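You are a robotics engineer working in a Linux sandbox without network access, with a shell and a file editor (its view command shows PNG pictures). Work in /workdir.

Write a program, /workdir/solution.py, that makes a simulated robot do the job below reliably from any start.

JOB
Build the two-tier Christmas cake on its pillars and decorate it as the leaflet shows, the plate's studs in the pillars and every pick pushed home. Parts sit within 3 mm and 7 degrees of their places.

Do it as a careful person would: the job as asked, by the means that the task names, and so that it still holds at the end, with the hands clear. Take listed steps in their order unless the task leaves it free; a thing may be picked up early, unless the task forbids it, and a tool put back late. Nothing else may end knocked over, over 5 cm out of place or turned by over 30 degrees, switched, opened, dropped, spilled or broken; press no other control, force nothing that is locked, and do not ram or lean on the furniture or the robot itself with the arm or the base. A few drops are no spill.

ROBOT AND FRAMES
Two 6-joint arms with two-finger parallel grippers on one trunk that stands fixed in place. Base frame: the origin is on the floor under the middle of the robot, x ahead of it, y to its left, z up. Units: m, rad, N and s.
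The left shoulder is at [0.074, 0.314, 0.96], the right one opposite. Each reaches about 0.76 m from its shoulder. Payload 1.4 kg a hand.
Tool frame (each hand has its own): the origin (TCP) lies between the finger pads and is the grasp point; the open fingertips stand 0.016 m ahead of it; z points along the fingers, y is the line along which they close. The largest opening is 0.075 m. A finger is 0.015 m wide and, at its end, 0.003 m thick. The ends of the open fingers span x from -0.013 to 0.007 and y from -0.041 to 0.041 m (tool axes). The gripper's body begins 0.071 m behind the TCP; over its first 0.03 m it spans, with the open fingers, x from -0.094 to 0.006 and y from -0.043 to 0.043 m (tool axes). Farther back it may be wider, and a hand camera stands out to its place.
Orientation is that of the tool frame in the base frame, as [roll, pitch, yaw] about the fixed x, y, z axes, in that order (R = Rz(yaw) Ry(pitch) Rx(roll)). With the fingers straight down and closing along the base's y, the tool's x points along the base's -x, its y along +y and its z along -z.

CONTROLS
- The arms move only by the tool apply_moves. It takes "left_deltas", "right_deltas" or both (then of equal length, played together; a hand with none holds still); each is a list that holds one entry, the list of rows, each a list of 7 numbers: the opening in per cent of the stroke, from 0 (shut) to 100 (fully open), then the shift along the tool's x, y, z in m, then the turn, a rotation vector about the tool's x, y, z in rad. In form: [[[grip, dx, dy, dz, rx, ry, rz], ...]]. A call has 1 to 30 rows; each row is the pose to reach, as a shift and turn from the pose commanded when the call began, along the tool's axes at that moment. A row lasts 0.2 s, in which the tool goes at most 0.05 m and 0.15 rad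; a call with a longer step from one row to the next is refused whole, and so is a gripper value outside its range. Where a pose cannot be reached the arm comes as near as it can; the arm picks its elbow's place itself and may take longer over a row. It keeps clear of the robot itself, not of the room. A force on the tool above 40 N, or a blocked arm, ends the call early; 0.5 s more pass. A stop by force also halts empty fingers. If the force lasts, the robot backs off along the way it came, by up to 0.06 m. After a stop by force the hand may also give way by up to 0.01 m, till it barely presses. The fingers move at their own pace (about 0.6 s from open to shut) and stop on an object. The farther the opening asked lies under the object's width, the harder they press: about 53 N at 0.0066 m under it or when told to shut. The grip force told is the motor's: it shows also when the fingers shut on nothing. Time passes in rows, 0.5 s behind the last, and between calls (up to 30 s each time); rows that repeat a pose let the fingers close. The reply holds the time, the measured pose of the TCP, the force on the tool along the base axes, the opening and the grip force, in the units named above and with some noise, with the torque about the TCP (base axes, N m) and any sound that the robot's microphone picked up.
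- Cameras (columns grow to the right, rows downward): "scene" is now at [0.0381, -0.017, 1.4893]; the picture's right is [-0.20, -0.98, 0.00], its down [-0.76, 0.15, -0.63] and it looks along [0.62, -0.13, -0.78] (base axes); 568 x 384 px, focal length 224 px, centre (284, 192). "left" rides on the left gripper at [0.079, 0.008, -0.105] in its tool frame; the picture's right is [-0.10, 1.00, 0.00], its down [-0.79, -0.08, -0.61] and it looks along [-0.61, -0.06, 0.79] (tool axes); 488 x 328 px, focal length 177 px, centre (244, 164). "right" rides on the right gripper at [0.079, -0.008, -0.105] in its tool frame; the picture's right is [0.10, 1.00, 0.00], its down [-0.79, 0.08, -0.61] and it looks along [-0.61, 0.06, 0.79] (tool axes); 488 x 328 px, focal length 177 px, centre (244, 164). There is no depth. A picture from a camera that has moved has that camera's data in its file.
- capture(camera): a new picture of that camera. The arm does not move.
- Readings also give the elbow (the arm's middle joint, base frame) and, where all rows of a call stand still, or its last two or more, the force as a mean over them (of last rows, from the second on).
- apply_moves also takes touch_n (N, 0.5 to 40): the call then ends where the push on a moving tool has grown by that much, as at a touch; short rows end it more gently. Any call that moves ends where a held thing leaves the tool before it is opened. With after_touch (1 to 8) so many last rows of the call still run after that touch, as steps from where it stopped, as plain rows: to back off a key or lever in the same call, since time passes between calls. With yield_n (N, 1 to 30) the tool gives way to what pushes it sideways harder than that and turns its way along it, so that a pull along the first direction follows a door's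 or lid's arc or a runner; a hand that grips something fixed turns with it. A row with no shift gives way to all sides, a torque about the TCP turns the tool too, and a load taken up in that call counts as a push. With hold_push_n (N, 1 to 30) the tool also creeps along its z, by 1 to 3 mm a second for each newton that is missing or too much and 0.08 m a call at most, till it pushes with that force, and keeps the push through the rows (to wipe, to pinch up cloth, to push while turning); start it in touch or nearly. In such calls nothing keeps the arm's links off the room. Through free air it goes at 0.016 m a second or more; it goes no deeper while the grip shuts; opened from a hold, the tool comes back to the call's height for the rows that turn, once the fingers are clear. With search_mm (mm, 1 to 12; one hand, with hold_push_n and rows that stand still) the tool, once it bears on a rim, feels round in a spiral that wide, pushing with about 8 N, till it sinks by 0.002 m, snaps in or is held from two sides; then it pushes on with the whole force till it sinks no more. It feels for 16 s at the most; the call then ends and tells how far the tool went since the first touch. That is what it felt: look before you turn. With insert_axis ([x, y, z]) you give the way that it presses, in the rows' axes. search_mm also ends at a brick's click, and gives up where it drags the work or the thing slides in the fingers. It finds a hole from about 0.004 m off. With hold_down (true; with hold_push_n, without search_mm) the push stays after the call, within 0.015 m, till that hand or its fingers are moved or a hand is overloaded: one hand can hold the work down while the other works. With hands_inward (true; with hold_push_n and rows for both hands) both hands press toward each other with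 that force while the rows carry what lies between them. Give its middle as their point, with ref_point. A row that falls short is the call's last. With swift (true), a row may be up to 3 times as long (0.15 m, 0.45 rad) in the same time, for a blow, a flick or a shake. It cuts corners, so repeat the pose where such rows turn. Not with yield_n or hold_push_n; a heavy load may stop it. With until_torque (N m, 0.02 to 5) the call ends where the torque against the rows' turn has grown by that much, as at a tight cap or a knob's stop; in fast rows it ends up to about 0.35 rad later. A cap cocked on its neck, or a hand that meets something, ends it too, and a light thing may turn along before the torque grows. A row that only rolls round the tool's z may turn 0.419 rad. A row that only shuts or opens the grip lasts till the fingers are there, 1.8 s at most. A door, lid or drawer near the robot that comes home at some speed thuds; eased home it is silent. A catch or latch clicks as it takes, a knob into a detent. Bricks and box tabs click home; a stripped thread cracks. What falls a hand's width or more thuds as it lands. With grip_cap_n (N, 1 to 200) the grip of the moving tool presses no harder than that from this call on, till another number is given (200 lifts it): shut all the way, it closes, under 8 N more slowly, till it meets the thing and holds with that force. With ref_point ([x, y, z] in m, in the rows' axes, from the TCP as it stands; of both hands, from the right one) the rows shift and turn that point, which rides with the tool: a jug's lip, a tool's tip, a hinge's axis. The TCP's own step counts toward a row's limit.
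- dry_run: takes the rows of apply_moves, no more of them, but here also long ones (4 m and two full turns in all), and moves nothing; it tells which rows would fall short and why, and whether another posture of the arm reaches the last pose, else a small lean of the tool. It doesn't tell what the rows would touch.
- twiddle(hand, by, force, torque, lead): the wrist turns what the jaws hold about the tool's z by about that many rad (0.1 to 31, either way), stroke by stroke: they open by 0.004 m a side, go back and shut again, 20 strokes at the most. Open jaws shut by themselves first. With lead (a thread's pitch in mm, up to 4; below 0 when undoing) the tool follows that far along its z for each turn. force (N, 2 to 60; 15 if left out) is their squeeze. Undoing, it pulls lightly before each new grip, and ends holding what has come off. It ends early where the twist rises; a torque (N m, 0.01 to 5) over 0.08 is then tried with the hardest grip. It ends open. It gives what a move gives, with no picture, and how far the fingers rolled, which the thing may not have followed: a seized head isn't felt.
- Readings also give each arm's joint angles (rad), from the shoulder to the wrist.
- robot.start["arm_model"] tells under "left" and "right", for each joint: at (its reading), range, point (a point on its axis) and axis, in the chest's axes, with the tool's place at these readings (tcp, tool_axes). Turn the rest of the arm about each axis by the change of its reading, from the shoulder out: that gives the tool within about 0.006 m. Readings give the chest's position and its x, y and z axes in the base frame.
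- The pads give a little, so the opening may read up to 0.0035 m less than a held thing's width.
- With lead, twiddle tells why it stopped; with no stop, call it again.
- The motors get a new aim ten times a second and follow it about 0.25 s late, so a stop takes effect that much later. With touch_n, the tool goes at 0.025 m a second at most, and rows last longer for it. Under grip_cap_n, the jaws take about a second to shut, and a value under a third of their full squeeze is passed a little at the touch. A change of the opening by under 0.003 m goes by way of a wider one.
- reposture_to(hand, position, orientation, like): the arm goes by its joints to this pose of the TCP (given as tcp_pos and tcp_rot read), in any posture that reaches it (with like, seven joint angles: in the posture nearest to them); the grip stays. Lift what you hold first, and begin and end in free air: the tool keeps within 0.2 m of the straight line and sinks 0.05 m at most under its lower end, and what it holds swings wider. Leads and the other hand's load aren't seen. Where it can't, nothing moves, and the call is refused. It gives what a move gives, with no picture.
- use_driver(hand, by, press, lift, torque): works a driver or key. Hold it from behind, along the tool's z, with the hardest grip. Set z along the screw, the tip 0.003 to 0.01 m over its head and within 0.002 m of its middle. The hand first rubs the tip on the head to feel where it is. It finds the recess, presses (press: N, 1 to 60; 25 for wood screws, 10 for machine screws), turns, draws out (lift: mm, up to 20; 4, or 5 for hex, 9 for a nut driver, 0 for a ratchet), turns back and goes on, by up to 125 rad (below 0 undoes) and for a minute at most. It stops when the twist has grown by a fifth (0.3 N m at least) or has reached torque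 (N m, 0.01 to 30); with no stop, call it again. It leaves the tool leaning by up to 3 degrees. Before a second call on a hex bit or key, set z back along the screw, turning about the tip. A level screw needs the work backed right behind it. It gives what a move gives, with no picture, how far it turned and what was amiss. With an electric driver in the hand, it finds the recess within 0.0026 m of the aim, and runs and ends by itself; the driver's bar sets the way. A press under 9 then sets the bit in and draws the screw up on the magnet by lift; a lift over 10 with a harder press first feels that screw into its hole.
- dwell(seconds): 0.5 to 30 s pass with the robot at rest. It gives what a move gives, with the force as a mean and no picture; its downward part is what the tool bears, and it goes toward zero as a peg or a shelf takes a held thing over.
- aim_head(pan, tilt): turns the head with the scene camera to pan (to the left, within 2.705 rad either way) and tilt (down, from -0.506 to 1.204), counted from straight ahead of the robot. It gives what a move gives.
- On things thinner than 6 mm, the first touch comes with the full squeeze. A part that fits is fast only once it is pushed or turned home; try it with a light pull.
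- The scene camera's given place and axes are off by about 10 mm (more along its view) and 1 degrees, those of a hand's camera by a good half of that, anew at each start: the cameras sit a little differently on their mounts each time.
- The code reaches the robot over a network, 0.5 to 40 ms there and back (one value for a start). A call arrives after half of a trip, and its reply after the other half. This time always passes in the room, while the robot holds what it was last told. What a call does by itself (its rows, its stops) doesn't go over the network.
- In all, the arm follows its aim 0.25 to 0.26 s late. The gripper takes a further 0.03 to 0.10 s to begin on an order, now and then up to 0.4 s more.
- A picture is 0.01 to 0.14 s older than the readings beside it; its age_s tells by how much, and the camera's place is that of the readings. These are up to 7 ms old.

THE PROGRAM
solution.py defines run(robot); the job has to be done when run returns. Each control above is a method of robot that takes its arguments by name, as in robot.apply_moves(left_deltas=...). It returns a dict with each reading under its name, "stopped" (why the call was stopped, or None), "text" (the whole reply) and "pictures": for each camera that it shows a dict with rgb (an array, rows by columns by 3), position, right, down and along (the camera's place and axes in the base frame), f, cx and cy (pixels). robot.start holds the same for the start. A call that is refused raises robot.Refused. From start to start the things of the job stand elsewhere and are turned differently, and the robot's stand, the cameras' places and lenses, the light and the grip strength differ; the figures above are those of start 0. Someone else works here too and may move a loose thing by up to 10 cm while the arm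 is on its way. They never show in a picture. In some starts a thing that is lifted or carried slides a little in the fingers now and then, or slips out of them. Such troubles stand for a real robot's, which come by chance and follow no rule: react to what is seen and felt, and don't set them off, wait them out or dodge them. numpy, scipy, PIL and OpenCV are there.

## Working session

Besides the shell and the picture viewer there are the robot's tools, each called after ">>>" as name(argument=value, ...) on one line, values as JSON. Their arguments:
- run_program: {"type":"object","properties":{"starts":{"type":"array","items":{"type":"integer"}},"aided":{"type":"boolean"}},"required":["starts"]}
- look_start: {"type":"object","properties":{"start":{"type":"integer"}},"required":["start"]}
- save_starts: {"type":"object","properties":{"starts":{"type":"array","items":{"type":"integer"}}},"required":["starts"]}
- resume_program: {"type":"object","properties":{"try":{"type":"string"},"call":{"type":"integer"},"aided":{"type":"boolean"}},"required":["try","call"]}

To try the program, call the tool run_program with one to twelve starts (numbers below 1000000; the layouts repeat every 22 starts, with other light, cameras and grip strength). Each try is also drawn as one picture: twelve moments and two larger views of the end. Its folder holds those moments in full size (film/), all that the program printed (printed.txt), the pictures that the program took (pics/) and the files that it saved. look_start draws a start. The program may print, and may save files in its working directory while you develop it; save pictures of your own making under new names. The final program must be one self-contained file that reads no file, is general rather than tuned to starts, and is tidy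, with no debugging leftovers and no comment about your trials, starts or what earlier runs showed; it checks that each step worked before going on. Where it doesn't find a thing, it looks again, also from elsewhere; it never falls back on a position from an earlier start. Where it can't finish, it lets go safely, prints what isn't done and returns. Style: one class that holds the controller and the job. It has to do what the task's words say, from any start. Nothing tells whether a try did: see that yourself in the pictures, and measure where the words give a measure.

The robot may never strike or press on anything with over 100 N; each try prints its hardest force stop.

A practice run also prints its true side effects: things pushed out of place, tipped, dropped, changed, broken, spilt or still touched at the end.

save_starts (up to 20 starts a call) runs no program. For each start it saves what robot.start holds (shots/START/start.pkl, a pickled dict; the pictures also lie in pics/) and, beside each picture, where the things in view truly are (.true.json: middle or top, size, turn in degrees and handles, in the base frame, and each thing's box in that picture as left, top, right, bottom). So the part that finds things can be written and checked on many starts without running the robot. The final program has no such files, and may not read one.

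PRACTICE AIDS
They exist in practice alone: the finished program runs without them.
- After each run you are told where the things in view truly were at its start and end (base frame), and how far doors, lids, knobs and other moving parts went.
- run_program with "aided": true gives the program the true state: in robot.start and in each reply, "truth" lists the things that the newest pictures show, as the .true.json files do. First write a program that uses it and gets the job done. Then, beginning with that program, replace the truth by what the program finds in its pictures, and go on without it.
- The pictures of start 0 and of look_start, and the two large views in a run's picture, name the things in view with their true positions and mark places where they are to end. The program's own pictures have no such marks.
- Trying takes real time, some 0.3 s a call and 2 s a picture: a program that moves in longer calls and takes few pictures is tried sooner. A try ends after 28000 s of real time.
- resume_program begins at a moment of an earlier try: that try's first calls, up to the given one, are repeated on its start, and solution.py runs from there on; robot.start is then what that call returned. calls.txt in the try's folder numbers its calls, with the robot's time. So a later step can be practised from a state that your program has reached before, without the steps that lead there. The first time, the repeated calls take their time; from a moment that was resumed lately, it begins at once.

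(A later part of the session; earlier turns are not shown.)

```bash
cd /workdir; cat > /tmp/ps.sh <<'EOF'
grep -E 'PARAMS| P |SOUND|GAVE' runs/$1/log.txt | sed -e 's/^#[0-9]* c[0-9]* //' -e 's/^P //' -e 's/\.0 yaw/ yaw/' | python3 -c "
import sys,re
for l in sys.stdin: print(re.sub(r'(-?\d+)\.(\d)',lambda m:'%.0f'%float(m[0]),l.strip()))"
EOF
bash /tmp/ps.sh 045_start9 | head -48; for s in 4 11 12 15 17 18; do bash /tmp/ps.sh 045_start$s | grep -v seen| head -12; done
```

```text
== PARAMS 38 6 4 5
[442 -237 776] embraced span 74 dz 5 dx -1 F [-3 9 5] [0 -7 0] rel [14 5 -6] tilt 0 yaw -78
[442 -238 783]  span 71 dz 4 dx -1 F [1 7 -3] [0 -7 -4] rel [13 6 -9] tilt 3 yaw -78
[443 -238 796]  span 71 dz 3 dx -1 F [1 4 -4] [2 -6 -3] rel [13 5 -9] tilt 4 yaw -77
[443 -238 799]  span 72 dz 2 dx -1 F [3 4 -4] [-1 -6 -3] rel [13 5 -9] tilt 4 yaw -78
[443 -238 799]  span 72 dz 1 dx -1 F [4 4 -5] [0 -6 -3] rel [13 5 -9] tilt 5 yaw -77
[443 -237 796] seen span 77 dz -3 dx -1 F [4 4 -5] [0 -6 -3] rel [13 4 -6] tilt 5 yaw -77
[443 -236 798] dwelt span 77 dz -2 dx -1 F [0 5 -3] [-0 -6 -3] rel [14 4 -6] tilt 5 yaw -77
[442 -237 802]  span 76 dz -5 dx -3 F [0 7 -3] [-1 -8 -3] rel [13 4 -7] tilt 7 yaw -76
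[441 -237 814]  span 75 dz -6 dx -2 F [0 7 -4] [2 -7 -2] rel [13 4 -8] tilt 9 yaw -76
[442 -238 833]  span 75 dz -2 dx -0 F [0 7 -5] [1 -7 -2] rel [13 4 -9] tilt 7 yaw -78
[442 -237 855]  span 75 dz 2 dx 2 F [0 7 -4] [1 -6 -2] rel [14 4 -9] tilt 5 yaw -79
[442 -236 881]  span 75 dz -1 dx 3 F [0 7 -5] [-1 -6 -3] rel [13 3 -9] tilt 6 yaw -81
[443 -236 906]  span 75 dz -1 dx 6 F [1 4 -4] [-1 -7 -4] rel [12 2 -9] tilt 6 yaw -82
[443 -236 932]  span 75 dz 1 dx 7 F [1 6 -4] [-0 -7 -2] rel [13 2 -10] tilt 5 yaw -84
[443 -236 953]  span 75 dz 1 dx 9 F [0 6 -4] [-2 -6 -3] rel [12 2 -9] tilt 5 yaw -85
[444 -235 973]  span 76 dz 3 dx 10 F [-1 8 -4] [-0 -6 -3] rel [12 1 -9] tilt 4 yaw -86
[442 -234 984]  span 76 dz 5 dx 12 F [-2 9 -3] [0 -7 -3] rel [12 1 -9] tilt 4 yaw -87
[442 -234 987]  span 76 dz 5 dx 12 F [-2 8 -3] [-0 -6 -4] rel [12 1 -9] tilt 5 yaw -87
[442 -234 987]  span 76 dz 5 dx 12 F [-1 7 -3] [-1 -7 -3] rel [12 1 -9] tilt 5 yaw -87
[442 -235 985] seen span 77 dz 3 dx 13 F [-1 7 -3] [-1 -7 -3] rel [12 2 -7] tilt 5 yaw -87
[442 -233 986]  span 75 dz 3 dx 12 F [6 3 -1] [-3 -6 -3] rel [13 2 -8] tilt 5 yaw -88
[450 -222 986]  span 74 dz -0 dx 12 F [2 5 -2] [-2 -6 -2] rel [12 2 -8] tilt 6 yaw -87
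[460 -208 986]  span 74 dz -1 dx 12 F [5 4 -2] [-3 -6 -2] rel [12 2 -9] tilt 7 yaw -87
[475 -191 987]  span 73 dz -4 dx 9 F [6 4 -2] [-3 -6 -3] rel [12 2 -9] tilt 9 yaw -86
[487 -170 986]  span 72 dz -7 dx 7 F [-0 7 -4] [-3 -7 -1] rel [12 2 -9] tilt 10 yaw -85
[502 -150 986]  span 73 dz -6 dx 6 F [2 6 -2] [-3 -6 -2] rel [12 3 -8] tilt 9 yaw -83
[517 -129 987]  span 72 dz -3 dx 5 F [3 5 -2] [-3 -8 -2] rel [12 3 -9] tilt 8 yaw -83
[532 -109 988]  span 73 dz -2 dx 4 F [-2 8 -3] [-3 -8 -3] rel [12 4 -8] tilt 7 yaw -81
[544 -92 990]  span 73 dz -1 dx 3 F [-6 9 -4] [-1 -6 -2] rel [12 5 -8] tilt 7 yaw -81
[554 -77 988]  span 72 dz -0 dx 2 F [-6 7 -3] [-2 -7 -4] rel [12 5 -8] tilt 8 yaw -80
[563 -66 989]  span 72 dz -2 dx 0 F [-6 9 -3] [-4 -7 -3] rel [11 6 -8] tilt 8 yaw -79
[568 -61 990]  span 73 dz -2 dx 0 F [-5 8 -4] [-4 -6 -4] rel [12 6 -8] tilt 8 yaw -79
[568 -60 990]  span 73 dz -2 dx -0 F [-3 7 -2] [-4 -6 -4] rel [11 6 -8] tilt 8 yaw -79
[568 -63 990] seen span 74 dz 2 dx 1 F [-3 7 -2] [-4 -6 -4] rel [11 8 -8] tilt 8 yaw -79
[564 -67 990]  span 72 dz 1 dx -2 F [4 7 -0] [5 -8 -2] rel [12 8 -10] tilt 8 yaw -78
[558 -74 988]  span 71 dz -3 dx -4 F [0 8 -4] [3 -8 -0] rel [11 7 -10] tilt 7 yaw -77
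[549 -88 988]  span 72 dz -2 dx -2 F [4 6 -1] [4 -7 -1] rel [12 6 -10] tilt 7 yaw -78
[536 -104 987]  span 72 dz -5 dx -1 F [4 5 -2] [3 -7 -1] rel [12 5 -10] tilt 7 yaw -79
[524 -123 988]  span 72 dz -5 dx 0 F [7 5 -1] [2 -6 -1] rel [12 5 -10] tilt 8 yaw -80
[507 -144 988]  span 72 dz -2 dx 2 F [1 6 -2] [2 -6 -1] rel [12 4 -10] tilt 7 yaw -81
[493 -163 987]  span 72 dz -0 dx 5 F [-1 8 -3] [2 -6 -2] rel [12 4 -10] tilt 7 yaw -83
[479 -184 988]  span 73 dz 3 dx 6 F [-4 8 -3] [1 -6 -2] rel [13 4 -9] tilt 8 yaw -84
[466 -203 989]  span 73 dz 2 dx 10 F [-2 10 -3] [1 -6 -1] rel [13 3 -11] tilt 9 yaw -86
[454 -215 988]  span 73 dz 1 dx 10 F [-3 11 -3] [2 -7 -2] rel [13 2 -10] tilt 8 yaw -86
[447 -226 987]  span 73 dz -2 dx 11 F [-2 10 -3] [2 -6 -1] rel [13 2 -11] tilt 10 yaw -86
[442 -231 986]  span 74 dz -1 dx 11 F [-2 9 -3] [1 -5 -2] rel [13 2 -11] tilt 9 yaw -86
[442 -232 986]  span 73 dz -1 dx 12 F [0 8 -3] [0 -6 -2] rel [14 1 -11] tilt 10 yaw -87
== PARAMS 38 6 4 30
[426 -234 775] embraced span 73 dz 3 dx -1 F [-2 8 2] [2 -7 1] rel [7 -7 -5] tilt 0 yaw -94
[426 -233 800]  span 72 dz 1 dx 2 F [2 3 -4] [1 -7 -4] rel [7 -8 -9] tilt 4 yaw -94
[426 -232 798] dwelt span 76 dz -4 dx 1 F [1 5 -3] [2 -6 -2] rel [7 -9 -6] tilt 4 yaw -94
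[424 -234 923]  span 42 dz 12 dx 7 F [-0 -0 -2] [0 -0 -1] rel [-49 -55 -153] tilt 0 yaw -72
[424 -231 1004]  span 46 dz 14 dx 12 F [-2 2 -1] [-0 -1 0] rel [-49 -58 -234] tilt 0 yaw -72
== PARAMS 38 8 4 30
[423 -270 776] embraced span 71 dz 5 dx -2 F [-2 9 2] [1 -10 2] rel [20 5 -6] tilt 0 yaw -91
[422 -269 798]  span 72 dz -1 dx -1 F [2 6 -4] [0 -8 -2] rel [17 1 -18] tilt 16 yaw -89
[422 -269 800] dwelt span 73 dz -0 dx -0 F [1 6 -2] [0 -8 -3] rel [19 2 -18] tilt 14 yaw -87
[420 -248 924]  span 37 dz 10 dx 2 F [-0 -0 -2] [0 0 -1] rel [20 12 -154] tilt 0 yaw -82
[419 -226 1006]  span 37 dz 9 dx 8 F [-0 1 -0] [2 -2 0] rel [21 -10 -236] tilt 0 yaw -82
== PARAMS 20 6 4 30
[436 -264 775] embraced span 80 dz 5 dx 1 F [-2 10 4] [1 -8 1] rel [24 6 -5] tilt 0 yaw -84
[436 -265 798]  span 78 dz 5 dx 1 F [-1 6 -3] [1 -6 -3] rel [24 8 -13] tilt 12 yaw -80
[436 -265 798] dwelt span 82 dz 3 dx 2 F [0 6 -3] [0 -6 -4] rel [25 8 -13] tilt 20 yaw -78
[435 -264 906]  span 79 dz 8 dx 12 F [0 6 -4] [-0 -7 -3] rel [24 6 -14] tilt 25 yaw -85
[435 -262 986]  span 79 dz 8 dx 18 F [1 5 -3] [-0 -7 -5] rel [23 4 -14] tilt 27 yaw -90
c42 == SOUND ['heard: thud, thud']
[486 -189 1000]  span 53 dz 9 dx 15 F [2 -3 0] [-2 1 -0] rel [477 110 -951] tilt 90 yaw -154
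[572 -73 1001]  span 49 dz 5 dx 5 F [-5 1 -1] [-3 0 -0] rel [406 2 -952] tilt 90 yaw 26
[592 -46 1001]  span 50 dz 3 dx 2 F [-4 0 -0] [-4 -0 -0] rel [387 -25 -952] tilt 90 yaw 26
== PARAMS 20 8 4 30
[424 -232 777] embraced span 75 dz 2 dx 0 F [-2 9 2] [1 -9 2] rel [19 2 -7] tilt 0 yaw -114
[423 -231 800]  span 74 dz -0 dx 2 F [-0 5 -4] [1 -6 -3] rel [18 1 -10] tilt 5 yaw -114
[423 -232 799] dwelt span 78 dz -3 dx 0 F [-0 5 -3] [1 -6 -3] rel [18 2 -8] tilt 12 yaw -113
[423 -230 909]  span 74 dz -6 dx -1 F [-2 6 -4] [1 -8 -1] rel [12 -1 -23] tilt 42 yaw -108
[424 -228 988]  span 74 dz 2 dx 12 F [-2 10 -2] [-1 -6 -4] rel [13 1 -24] tilt 41 yaw -120
== PARAMS 38 4 4 30
[468 -236 776] embraced span 76 dz 5 dx 2 F [-2 6 2] [-0 -6 -2] rel [15 -1 -6] tilt 0 yaw -85
[467 -236 799]  span 75 dz 2 dx 4 F [1 4 -3] [0 -4 -3] rel [15 -2 -10] tilt 4 yaw -86
[467 -237 798] dwelt span 76 dz -0 dx 2 F [2 3 -3] [-0 -4 -3] rel [15 -1 -7] tilt 3 yaw -85
[466 -235 907]  span 76 dz 3 dx 11 F [1 4 -4] [-0 -4 -3] rel [14 -4 -13] tilt 1 yaw -93
[466 -235 987]  span 77 dz 12 dx 17 F [-2 7 -2] [0 -5 -4] rel [14 -3 -13] tilt 11 yaw -97
[524 -151 988]  span 75 dz 7 dx 11 F [-2 6 -3] [-2 -5 -4] rel [15 -3 -14] tilt 5 yaw -94
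[582 -65 990]  span 74 dz -2 dx 3 F [-3 5 -3] [-4 -4 -4] rel [17 -2 -16] tilt 6 yaw -88
[582 -65 990]  span 74 dz -2 dx 3 F [-3 5 -3] [-4 -5 -3] rel [17 -2 -16] tilt 6 yaw -88
[522 -153 989]  span 76 dz 8 dx 7 F [-1 6 -2] [3 -6 -3] rel [18 -0 -21] tilt 11 yaw -93
[466 -233 986]  span 77 dz 6 dx 17 F [-3 9 -3] [-1 -3 -4] rel [20 -3 -22] tilt 15 yaw -101
[466 -233 986]  span 77 dz 6 dx 18 F [-3 9 -3] [-2 -3 -3] rel [20 -3 -22] tilt 15 yaw -101
== PARAMS 28 6 2 30
[464 -262 775] embraced span 77 dz 2 dx -2 F [-4 9 2] [1 -7 1] rel [14 2 -5] tilt 0 yaw -89
[464 -261 799]  span 74 dz -0 dx 0 F [2 3 -4] [-1 -6 -3] rel [13 2 -9] tilt 4 yaw -90
[465 -260 797] dwelt span 80 dz -3 dx 2 F [1 5 -4] [1 -6 -2] rel [13 2 -5] tilt 4 yaw -90
[457 -254 851]  span 48 dz 11 dx 5 F [2 -3 -1] [1 -2 -0] rel [12 8 -81] tilt 0 yaw -46
[445 -238 928]  span 47 dz 12 dx 5 F [1 -1 -2] [-0 0 -1] rel [24 -8 -158] tilt 0 yaw -46
[436 -225 991]  span 49 dz 12 dx 5 F [-0 -1 -1] [0 -1 -2] rel [34 -21 -221] tilt 0 yaw -46
[433 -223 1003]  span 50 dz 14 dx 4 F [2 -4 0] [2 -1 -0] rel [36 -23 -233] tilt 0 yaw -46
```

```bash
cd /workdir && ls && wc -l src/* dev/*.py && cat src/h_small.py
```

```text
dev
pics
runs
shots
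solution.py
src
start0
   186 src/a_geometry.py
   126 src/b_models.py
   220 src/c_pictures.py
   298 src/d_filter.py
   204 src/e_motion.py
    53 src/f_survey.py
   214 src/g_job.py
   237 src/h_small.py
    79 src/i_order.py
    14 dev/blob.py
     5 dev/build.py
    20 dev/bundle.py
    83 dev/cakefit.py
    33 dev/errm.py
    24 dev/errm2.py
    72 dev/fingerfit.py
    33 dev/geo.py
    91 dev/harness.py
    31 dev/icp.py
    19 dev/ins.py
    48 dev/kin.py
    67 dev/lib.py
    33 dev/models.py
    15 dev/mont.py
    17 dev/names.py
    37 dev/off.py
    49 dev/partfit.py
    28 dev/relerr.py
    56 dev/replay.py
    45 dev/rerun.py
    17 dev/show.py
    95 dev/vis.py
  2549 total

    # ------------------------------------------------------------ the small cake, which is too wide for one hand

    @staticmethod
    def clasp(hand, tilt, gap=0.0):
        """A hand's pose, in the small cake's frame, with both fingertips against the cake's side."""
        side = SIDE[hand]
        axes, chord = hand_axes(-side * 77 * DEG, tilt), 0.887 * np.sqrt(0.05 ** 2 - CLASP ** 2 / 4)
        return pose(polar(chord, side * 103 * DEG, CLASP_HEIGHT) + [0, side * gap, 0] - axes @ FINGERTIPS, axes)

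    def burden(self, stance, rise=0.0, gaps=(0.0,)):
        """What it costs both hands to stand about the small cake, and up to rise above it."""
        cost = 0.0
        for hand, gap in product(HANDS, gaps):
            if cost < np.inf:
                T = upright(stance.point, stance.yaw) @ self.clasp(hand, stance.tilt, gap)
                cost += self.hardship(hand, T, rise, CLASP, ["small cake"])
        return cost

    def stance(self, point, rise, tilts):
        """The best way for both hands to stand about the small cake at point."""
        best = Record(cost=np.inf)
        for tilt, yaw in sorted(product(tilts, np.arange(-24, 25, 6) * DEG), key=lambda way: way[0] + way[1] ** 2):
            option = Record(point=point, tilt=tilt, yaw=yaw, cost=tilt + yaw ** 2)
            if option.cost < best.cost:
                option.cost += self.burden(option, rise, (0.02, -0.005))
                best = min(best, option, key=lambda stance: stance.cost)
        return best

    def plan_lift(self):
        """The stance at a place on the table from which the small cake can be lifted."""
        here = self.world("small cake")[:3, 3]
        best = self.stance(here, 0.06, [CLASP_TILT])
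        best.cost -= 0.3
        for x, y in product((0.075, 0.1, 0.125), np.arange(-0.29, -0.1, 0.03)):
            point = np.array([self.table_edge + x, y, TABLE_Z])
            way = np.linspace(here, point, 12)[2:] + 0.012 * UP
            if self.gap(way, ("small cake", "table", *HANDS), 0.09) > 0.07:
                option = self.stance(point, 0.06, [CLASP_TILT])
                option.cost += 0.3 * length(point - here)
                best = min(best, option, key=lambda stance: stance.cost)
        if best.cost == np.inf:
            raise Trouble("the hands cannot get round the small cake")
        return best

    def plan_carry(self, start):
        """Stances for the small cake's way from start: level with the plate but beside it, and over the plate."""
        end = self.stance(place(self.world("plate"), 0.029 * UP), 0.03, CLASP_TILT + np.arange(0, 25, 3) * DEG)
        best = Record(cost=np.inf)
        for inward, across, swing, steep in product((0, 0.03, 0.06), (0, 0.04, 0.08, 0.12), (0, -10, 10, -20), (0, 0.5, 1)):
            if end.cost == np.inf:
                break
            high = Record(point=np.r_[start.point[:2] + (-inward, across), end.point[2]], yaw=start.yaw + swing * DEG,
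                          tilt=start.tilt + steep * (end.tilt - start.tilt), cost=inward + across + (swing * DEG) ** 2)
            for (first, second), share in product(((high, end), (high, start)), np.arange(0, 1, 0.15)):
                if high.cost < best.cost:
                    on_way = Record(**{key: (1 - share) * vars(first)[key] + share * vars(second)[key] for key in vars(high)})
                    on_way.point = on_way.point + CARRIED * UP
                    room = self.gap(part_skin("small cake") + on_way.point, ("small cake", "table", *HANDS))
                    high.cost += (self.burden(on_way) + 40 * max(0.016 - room, 0)) / 3 if room > 0.008 else np.inf
            best = min(best, high, key=lambda stance: stance.cost)
        if best.cost == np.inf:
            raise Trouble("the hands cannot take the small cake to its place")
        return best, end

    def drag(self, goal):
        """Hooks the right hand's fingers behind the small cake and draws it over the table."""
        name, hand, arm = "small cake", "right", self.arms["right"]

        def hook(point, out, up, tilt):
            x, y, _ = self.world(name)[:3, 3] - goal
            yaw = np.arctan2(y, x)
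            axes = hand_axes(yaw, tilt)
            return pose(point + polar(0.0415 + out, yaw, 0.059 + up) - axes @ [0.007, 0, -0.012], axes)

        def steepest(point, up):
            for tilt in np.arange(10, 72, 3) * DEG:
                if self.joints_for(hand, hook(point, 0.008, up, tilt), 0.012) is not None:
                    return tilt
            raise Trouble("the small cake is out of reach")

        start = self.world(name)[:3, 3]
        tilt = steepest(start, 0.035)
        self.set_grip(hand, 0.05)
        self.travel(hand, hook(start, -0.04, 0.07, tilt))
        self.see([name], hand)
        start = self.world(name)[:3, 3]
        self.slide(hand, hook(start, 0.008, 0.035, tilt))
        self.slide(hand, hook(start, 0.006, 0, tilt))
        for point in np.linspace(start, goal, int(length(goal - start) / 0.07) + 2)[1:]:
            arm.push = 2 * (goal - start) / length(goal - start) - 2 * ramp(tilt, 35 * DEG, 55 * DEG) * UP
            tilt = max(steepest(point, 0), tilt - 15 * DEG)
            self.say('lag', tilt / DEG, self.slide(hand, hook(point, 0, 0, tilt), learn=0) * 1e3, self.reading['right_force'])
        arm.push = np.zeros(3)
        self.slide(hand, hook(goal, 0.012, 0.005, tilt))
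        self.slide(hand, hook(goal, 0.012, 0.07, tilt))
        self.reset(name, None, pose(goal), spread((12, 12, 0.2), 0.05))
        self.watch(hand, goal)
        self.see([name], hand)
        self.tell('dragged', goal * 1e3, self.truth_of(name))

    def carry(self, stance, height=0.0, gap=0.0, squeeze=0.0, weight=0.0):
        """Moves both hands together to a stance, raised by height."""
        T = upright(stance.point + height * UP, stance.yaw)
        goals = {hand: T @ self.clasp(hand, stance.tilt, gap) for hand in HANDS}
        count = max(len(between(self.world(hand), goal)) for hand, goal in goals.items())
        paths, tips = {}, pose(FINGERTIPS)
        for hand, goal in goals.items():
            self.arms[hand].push = T[:3, :3] @ [0, -SIDE[hand] * squeeze, weight / 2]
            way = between(self.world(hand) @ tips, goal @ tips, count=count)
            paths[hand] = self.track(hand, [step @ inverse(tips) for step in way])
        self.follow(paths, 0.0 if squeeze else 0.7)
        self.say('carry', T[:3, 3] * 1e3, gap * 1e3, squeeze, 'span', self.span() * 1e3, *[((goals[h] - self.world(h))[:3, 3] * 1e3, self.reading[h + '_force']) for h in HANDS])

    def span(self):
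        return length(place(self.world("left") - self.world("right"), FINGERTIPS))

    def cradle(self):
        """The frame midway between the fingertips of both hands, with y along the line that joins them."""
        left, right = self.world("left"), self.world("right")
        across = place(left - right, FINGERTIPS) / self.span()
        up = np.cross((left - right)[:3, 1], across)
        up /= length(up)
        return pose(place(left + right, FINGERTIPS) / 2, np.c_[np.cross(across, up), across, up])

    def fetch(self):
        """Brings the small cake to where both hands can lift it."""
        for _ in range(3):
            stance = self.plan_lift()
            self.tell('plan', stance.point * 1e3, stance.yaw / DEG, stance.cost, self.reading['time'])
            if length(stance.point - self.world("small cake")[:3, 3]) < MM:
                return stance
            self.drag(stance.point)
        raise Trouble("the small cake does not come within reach")

    def see_held(self):
        """Looks at the small cake between the hands; tells how far it has sunk in them."""
        name = "small cake"
        self.things[name].T = inverse(self.world("right")) @ self.cradle() @ self.cradled
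        self.loosen(name, spread(2, (2, 2, 0)))
        self.see([name], *HANDS)
        self.cradled = inverse(self.cradle()) @ self.world(name)
        self.say('held', (self.world('small cake') - self.world('plate'))[:3, 3] * 1e3, rotation_vector(self.world('small cake')) / DEG, to_twist(self.cradled) * [1e3, 1e3, 1e3, 57, 57, 57], 'span', self.span() * 1e3, self.truth_of('small cake'), self.reading['time'])
        return -self.cradled[2, 3] - CLASP_HEIGHT

    def over_peg(self):
        """How far the mouth of the small cake's hole is beside the peg and over its top, in mm."""
        x, y, z = (inverse(self.world("plate")) @ self.cradle() @ self.cradled)[:3, 3] / MM
        return np.hypot(x, y), z - PEG_TOP

    def steer(self, height, step):
        """Brings the small cake to a height over the peg by small shifts of both hands, which keep the squeeze."""
        peg, first = place(self.world("plate"), PEG_TOP * MM * UP), self.over_peg()[1]
        marks = np.linspace(first, height, int(abs(first - height) / step) + 3)
        for mark, next_mark in zip(marks, [*marks[1:], height]):
            cake = self.cradle() @ self.cradled
            miss = np.clip(peg + mark * MM * UP - cake[:3, 3], -4 * MM, 4 * MM)
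            shift = (next_mark - mark) * MM * UP + miss * (0.5, 0.4, 0.3)
            righting = -0.15 * cake[2, 1] * SPAN / 2 * UP
            self.command({hand: [shifted(arm.command, share * (shift + SIDE[hand] * righting)) for share in (0.3, 0.7, 1)]
                          for hand, arm in self.arms.items()})
            self.say('  steer', mark, miss * 1e3, rotation_vector(cake) / DEG, 'span', self.span() * 1e3, *[self.reading[h + '_force'] for h in HANDS])

    def thread(self):
        """Sets the mouth of the small cake's hole on the peg."""
        for _ in range(4):
            for height in (9, 5, 5, 5):
                self.steer(height, 2)
                self.see_held()
                if self.over_peg()[0] < 1.8 and height == 5:
                    break
            for _ in range(2):
                self.steer(-5, 1.5)
                self.see_held()
                beside, over = self.over_peg()
                if over < -3 and beside < 3.5:
                    return
        raise Trouble("the small cake does not find the peg")

    def let_go(self, stance, *whereabouts):
        """Eases the hands apart. The hole under the small cake only takes the peg once the squeeze is off."""
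        for _ in range(6):
            across = self.cradle()[:3, 1]
            self.command({hand: [shifted(arm.command, k * MM * (2 * SIDE[hand] * across - UP)) for k in range(1, 5)]
                          for hand, arm in self.arms.items()})
            self.say('let go', self.span() * 1e3, *[self.reading[h + '_force'] for h in HANDS])
            if self.span() > 0.095:
                break
        vars(self.things["small cake"]).update(solids=MODELS["small cake"], error=MODEL_ERROR)
        self.reset("small cake", *whereabouts)
        self.carry(stance, 0, 0.02)

    def embrace(self, start):
        """Brings the fingertips of both hands against the small cake and squeezes."""
        name = "small cake"
        for hand in HANDS[::-1]:
            self.set_grip(hand, CLASP)
            self.travel(hand, upright(start.point + 0.06 * UP, start.yaw) @ self.clasp(hand, start.tilt, 0.025), False)
            self.see([name], hand)
            start.point = self.world(name)[:3, 3]
        self.carry(start, 0, 0.02)
        self.see([name], *HANDS)
        start.point = self.world(name)[:3, 3]
        self.carry(start, 0, 0.012)
        self.carry(start, 0, 0, SQUEEZE)
        self.reset(name, "right", inverse(self.world("right")) @ upright(start.point, start.yaw), spread(4, (3, 3, 0.5)))
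        vars(self.things[name]).update(vars(SQUEEZED))
        self.cradled = pose((0.0092, 0, -CLASP_HEIGHT))

    def stack(self):
        """Takes the small cake between the fingertips of both hands and sets it on the plate."""
        name, seat = "small cake", pose(PLATE_TOP * MM * UP)
        start = self.fetch()
        high, end = self.plan_carry(start)
        self.tell('high', high.point * 1e3, high.tilt / DEG, high.yaw / DEG, high.cost, 'end', end.tilt / DEG, end.yaw / DEG, end.cost)
        self.embrace(start)
        passed, height = [], CARRIED
        try:
            for stance in (start, high, end):
                passed.append(stance)
                self.carry(stance, height, 0, SQUEEZE, WEIGHT)
                sunk = self.see_held()
                if sunk > 0.016:
                    raise Trouble("the small cake slides in the hands")
                height = CARRIED + max(sunk, 0)
            self.thread()
        except Trouble as trouble:
            self.tell('TROUBLE in hands', trouble)
            for stance in passed[::-1]:
                self.carry(stance, height + 0.005, 0, SQUEEZE, WEIGHT)
            self.carry(start, height - CARRIED, 0, SQUEEZE)
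            self.let_go(start, None, pose(start.point), spread((15, 15, 0.2), 0.05))
            raise
        self.let_go(end, "plate", seat, spread(3, 3))
        self.see([name], *HANDS)
        self.tell('released', to_twist(inverse(seat) @ self.things[name].T) * [1e3, 1e3, 1e3, 57, 57, 57], self.truth_of(name))
        self.confirm(name, "plate", seat)
```

```bash
cd /workdir && cat src/e_motion.py src/i_order.py
```

```text
    # ------------------------------------------------------------ moving

    def reach(self, hand, goal):
        """Motor angles that put the hand truly at goal, and about how much farther the arm could go there."""
        arm = self.arms[hand]
        flange = goal @ inverse(self.things[hand].T)
        outward = place(flange, (0, 0, -0.19)) - arm.points[0]
        if length(outward) > 0.62:
            return None, -1.0
        near = np.array([-np.arctan2(outward[1], outward[0]), 0.6, 1.5, 0.2, np.pi / 2, 0])
        motors, miss = self.solve(hand, flange, near, self.joint_error(hand))
        if miss > 1e-4:
            return None, -1.0
        _, shoulder, elbow, wrist, *_ = self.chain(hand, motors)[1]
        stretch = length(elbow - shoulder) + length(wrist - elbow) - length(wrist - shoulder)
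        return motors, min(stretch, 0.1 * (abs(arm.limits.T - motors).min() - 0.03))

    def joints_for(self, hand, goal, spare=8 * MM):
        motors, left = self.reach(hand, goal)
        return motors if left > spare else None

    def hand_at(self, hand, motors):
        return self.chain(hand, motors + self.joint_error(hand))[0] @ self.things[hand].T

    def command(self, tracks, **options):
        """Sends each hand's list of poses as rows."""
        rows, before = [], [self.arms[hand].command for hand in tracks]
        for poses in zip(*tracks.values()):
            steps = np.array([to_twist(inverse(A) @ B) for A, B in zip(before, poses)])
            count = int(max(length(steps[:, :3]).max() / 0.048, length(steps[:, 3:]).max() / 0.14)) + 1
            rows += [[A @ from_twist(step * (k + 1) / count) for A, step in zip(before, steps)] for k in range(count)]
            before = poses
        for first in range(0, len(rows), 30):
            deltas = {}
            for hand, poses in zip(tracks, zip(*rows[first:first + 30])):
                arm = self.arms[hand]
                deltas[hand + "_deltas"] = [[[arm.grip, *to_twist(inverse(arm.command) @ T).tolist()] for T in poses]]
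                arm.command = poses[-1]
            self.take_reading(self.robot.apply_moves(**deltas, **options))
            if self.reading["stopped"]:
                for hand in tracks:
                    self.arms[hand].command = self.chain(hand, self.arms[hand].joints)[0]
                raise Trouble(f"the robot was stopped: {self.reading['stopped']}")

    def leading(self, hand, path):
        """Poses that lead the soft joints along path, against their sag, their friction and the hand's push."""
        arm, poses = self.arms[hand], []
        old_lead = self.solve(hand, arm.command, arm.joints)[0] - arm.joints
        shares = np.r_[eased(6), np.ones(len(path))]
        for joints, step, share in zip(path, np.diff([arm.joints, *path], axis=0), shares):
            T, points, axes = self.chain(hand, joints)
            arm.sense = np.clip(arm.sense + step / 0.001, -1, 1)
            lead = arm.bias + arm.sense * JOINT_FRICTION + np.cross(axes, T[:3, 3] - points) @ arm.push / JOINT_STIFFNESS
            poses.append(self.chain(hand, joints + share * lead + (1 - share) * old_lead)[0])
        return poses + poses[-1:] * 3

    def follow(self, paths, learn=0.7):
        """Takes the motors along their paths and learns a share of what they fall short by."""
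        self.command({hand: self.leading(hand, path) for hand, path in paths.items()})
        for hand, path in paths.items():
            arm = self.arms[hand]
            arm.bias = np.clip(arm.bias + learn * (path[-1] - arm.joints), -MOST_BIAS, MOST_BIAS)

    def track(self, hand, poses):
        """Motor angles that take the hand truly through poses."""
        path, near = [], self.arms[hand].joints
        for T in poses:
            near, miss = self.solve(hand, T @ inverse(self.things[hand].T), near, self.joint_error(hand))
            if miss > 3 * MM:
                raise Trouble(f"the {hand} hand cannot reach that far")
            path.append(near)
        return path

    def slide(self, hand, goal, step=0.015, learn=0.7):
        """Moves straight to goal; returns how far the hand stays from it."""
        self.follow({hand: self.track(hand, between(self.world(hand), goal, step))}, learn)
        return goal[:3, 3] - self.world(hand)[:3, 3]

    def creep(self, goals, step=1.5 * MM, way=-UP, most=7 * MM, point=(0, 0, 0), gain=0.5):
        """Takes a point of each hand along way to its goal in steps that each correct the last.

        False if a hand is held back by more than most.
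        """
        def lead(hand):
            return way @ (self.arms[hand].command - self.world(hand))[:3, 3]

        first = {hand: lead(hand) for hand in goals}
        left = np.mean([way @ (place(goal, point) - place(self.world(hand), point)) for hand, goal in goals.items()])
        marks = np.linspace(left, 0, max(int(abs(left) / step), 2) + 2)
        for mark, next_mark in zip(marks, marks[1:]):
            rows = {}
            for hand, goal in goals.items():
                here, sent = self.world(hand), self.arms[hand].command
                miss = place(goal, point) - mark * way - place(here, point)
                axes = rotation(0.6 * gain * rotation_vector(goal @ inverse(here))) @ sent[:3, :3]
                rows[hand] = [pose(place(sent, point) + (mark - next_mark) * way + gain * miss - axes @ point, axes)]
            self.command(rows)
            if any(lead(hand) - first[hand] > most for hand in goals):
                return False
        return True

    def set_grip(self, hand, opening, force=None):
        """Opens or shuts the fingers to a width in m."""
        arm = self.arms[hand]
        arm.grip = float(np.clip(opening / 0.075 * 100, 0, 100))
        self.command({hand: [arm.command] * (8 if force else 2)}, **({"grip_cap_n": force} if force else {}))

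    # ------------------------------------------------------------ keeping clear

    def gap(self, points, skip, most=0.04):
        for name, thing in self.things.items():
            if thing.solids and name not in skip:
                most = distance_to(thing.solids, place(inverse(self.world(name)), points), most)
        return most

    def hand_points(self, hand, loaded=True):
        arm = self.arms[hand]
        points = hand_skin(round(arm.opening / MM))
        if arm.load and loaded:
            return np.vstack([points, place(self.things[arm.load].T, part_skin(kind_of(arm.load)))])
        return points

    def room(self, hand, T, skip=()):
        """The free room round a hand and its load if the hand were at T."""
        return self.gap(place(T, self.hand_points(hand)), (hand, self.arms[hand].load, *skip))

    def raised(self, hand, T, height):
        """Motor angles for the hand above T, drawn toward the shoulder as far as that needs."""
        inward = (self.arms[hand].points[0] - T[:3, 3]) * [1, 1, 0]
        for pull in np.arange(0, 0.2, 0.02):
            joints = self.joints_for(hand, shifted(T, max(height - T[2, 3], 0) * UP + pull * inward / length(inward)))
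            if joints is not None:
                return joints
        return None

    def way(self, hand, corners):
        path = []
        for first, second in zip(corners, corners[1:]):
            span = length((self.hand_at(hand, second) - self.hand_at(hand, first))[:3, 3])
            span = max(span, 0.3 * abs(second - first).max())
            if span > MM or second is corners[-1]:
                path += [first + share * (second - first) for share in eased(6 + int(span / 0.028))]
        return path

    def route(self, hand, goal, skip):
        """Motor angles along the lowest way to goal that keeps clear of everything, or None."""
        start, end, here = self.arms[hand].joints, self.joints_for(hand, goal, 2 * MM), self.world(hand)
        if end is None:
            raise Trouble(f"the {hand} hand cannot reach that far")
        ends = [(T[:3, 3], self.room(hand, T, skip=skip) - 3 * MM) for T in (here, goal)]
        best = Record(path=None, lack=0.015)
        for height in (None, 0.9, 0.94, 0.98, 1.02, 1.06, 1.1, 1.15):
            via = [self.raised(hand, T, height) for T in (here, goal)] if height else []
            if any(joints is None for joints in via):
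                continue
            path, lack = self.way(hand, [start, *via, end]), 0
            for T in (self.hand_at(hand, joints) for joints in path):
                wanted = min(0.03, *(room + 0.2 * length(T[:3, 3] - point) for point, room in ends))
                lack = max(lack, wanted - self.room(hand, T, skip=skip))
                if lack > best.lack:
                    break
            if lack < best.lack:
                best = Record(path=path, lack=lack)
            if lack <= 0:
                break
        return best.path

    def apart(self, hand, T, other_pose):
        """The room between a hand at T and the other hand at other_pose."""
        return distance_to(hand_solids(60), place(inverse(other_pose) @ T, self.hand_points(hand)), 0.06)

    def travel(self, hand, goal, first=True):
        """Goes to goal on a clear way; a hand that goes first has the other one make room for it."""
        other = OTHER[hand]
        path = self.route(hand, goal, HANDS if first else ())
        if path is None:
            raise Trouble(f"there is no clear way for the {hand} hand")
        if first and min(self.apart(hand, self.hand_at(hand, joints), self.world(other)) for joints in path) < 0.04:
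            self.park(other)
        self.follow({hand: path})

    def outward(self, hand, point):
        """The bearing of a point from the arm's base."""
        x, y, _ = point - self.arms[hand].points[0]
        return np.arctan2(y, x)

    def park(self, hand):
        side = SIDE[hand]
        T = pose((0.3, 0.52 * side, 1.04), hand_axes(0.7 * side, 25 * DEG))
        if length((T - self.world(hand))[:3, 3]) > 0.04:
            self.travel(hand, T, False)

    def watch(self, hand, point, busy=()):
        """Brings a hand's camera to look across at point, clear of the other hand's poses listed in busy."""
        side, mount = SIDE[hand], self.things[hand + " camera"].T[:3, 3]
        for distance, tilt, swing in product((0.22, 0.26, 0.3, 0.36), (30, 38, 46, 54), (40, 25, 10)):
            bearing, rise = self.outward(hand, point) - side * swing * DEG, (72 - tilt) * DEG
            axes = hand_axes(bearing + side * 30 * DEG, tilt * DEG)
            T = pose(point + distance * polar(-np.cos(rise), bearing, np.sin(rise)) - axes @ mount, axes)
            if (self.joints_for(hand, T) is not None and self.room(hand, T) > 0.03
                    and all(self.apart(hand, T, B) > 0.045 for B in busy)):
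                return self.travel(hand, T, False)
        return self.park(hand)

    # ------------------------------------------------------------ the order of work, and setbacks

    def back_off(self):
        """Notes what the hands have lost and takes them out of close quarters."""
        for hand, arm in self.arms.items():
            arm.push = np.zeros(3)
            if arm.load:
                self.set_grip(hand, 0, KINDS[kind_of(arm.load)].force)
                if arm.opening < 5 * MM:
                    self.tell('LOST', arm.load, self.truth_of(arm.load))
                    self.attach(arm.load, None)
                    self.lost, arm.load = arm.load, None
            if not arm.load and arm.opening < 0.035:
                self.set_grip(hand, 0.044)
            for _ in range(6):
                here = self.world(hand)
                if self.room(hand, here, HANDS) > 0.012:
                    break
                self.slide(hand, shifted(here, 0.02 * UP) if arm.load else backed(here, 0.025))

    def recover(self, name):
        """Looks for a part that has left the fingers in the holes where it may have stayed."""
        last = self.world(name)
        holes = [("block", pose(np.array(hole[:3]) * MM)) for hole in BLOCK_HOLES.values()]
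        holes += [("cake", pose(hole * MM)) for hole in (CENTRE_HOLE, *HOLLY_HOLES, *PILLAR_SEATS)]
        carrier, seat = min(holes, key=lambda hole: length((self.world(hole[0]) @ hole[1] - last)[:2, 3]))
        self.reset(name, carrier, upright(seat[:3, 3], yaw_of(inverse(self.world(carrier)) @ last)), spread((1, 1, 5), (3, 3, 15)))
        self.watch("left", self.world(name)[:3, 3])
        self.see([name], "left")

    def persist(self, step, *arguments):
        """Does a step; after a setback it takes stock and begins that step again."""
        for attempt in range(ATTEMPTS):
            try:
                if attempt:
                    self.back_off()
                    self.survey()
                    if self.lost:
                        self.recover(self.lost)
                        self.lost = None
                return step(*arguments)
            except Trouble as trouble:
                print(f"Setback: {trouble}.")
                self.tell('TROUBLE', trouble, self.reading['time'])
                self.checkpoint('trouble%d' % self.robot.calls)
        raise Trouble("it went wrong too often")

    def size_up(self):
        """Finds all things, and brings each arm into line with the large cake."""
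        self.survey()
        for hand in HANDS[::-1]:
            self.watch(hand, place(self.world("cake"), CENTRE_HOLE * MM))
            self.see(["cake"], hand)

    def set_plate(self):
        if self.things["plate"].parent is None:
            self.watch("right", self.world("plate")[:3, 3])
            view = self.picture("right")
            self.take_in(view)
            if not self.search(view, "plate", [self.world("plate")], 0.01):
                raise Trouble("the plate is not seen where it should be")
        self.fill("plate", "cake", pose(PLATE_SEAT * MM))

    def build(self):
        self.furnish()
        self.persist(self.size_up)
        for kind, holes in (("tree", [CENTRE_HOLE]), ("holly", HOLLY_HOLES), ("pillar", PILLAR_SEATS)):
            self.checkpoint(kind)
            for hole in sorted(holes, key=lambda hole: -length(place(self.world("cake"), hole * MM) - self.arms["left"].points[0])):
                self.persist(self.fill, kind, "cake", pose(hole * MM))
        self.checkpoint('plate')
        self.persist(self.set_plate)
        self.checkpoint('small')
        self.persist(self.stack)
        self.checkpoint('flake')
        self.persist(self.fill, "snowflake", "small cake", pose(SMALL_TOP * MM * UP))
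        for hand in HANDS:
            self.park(hand)
```

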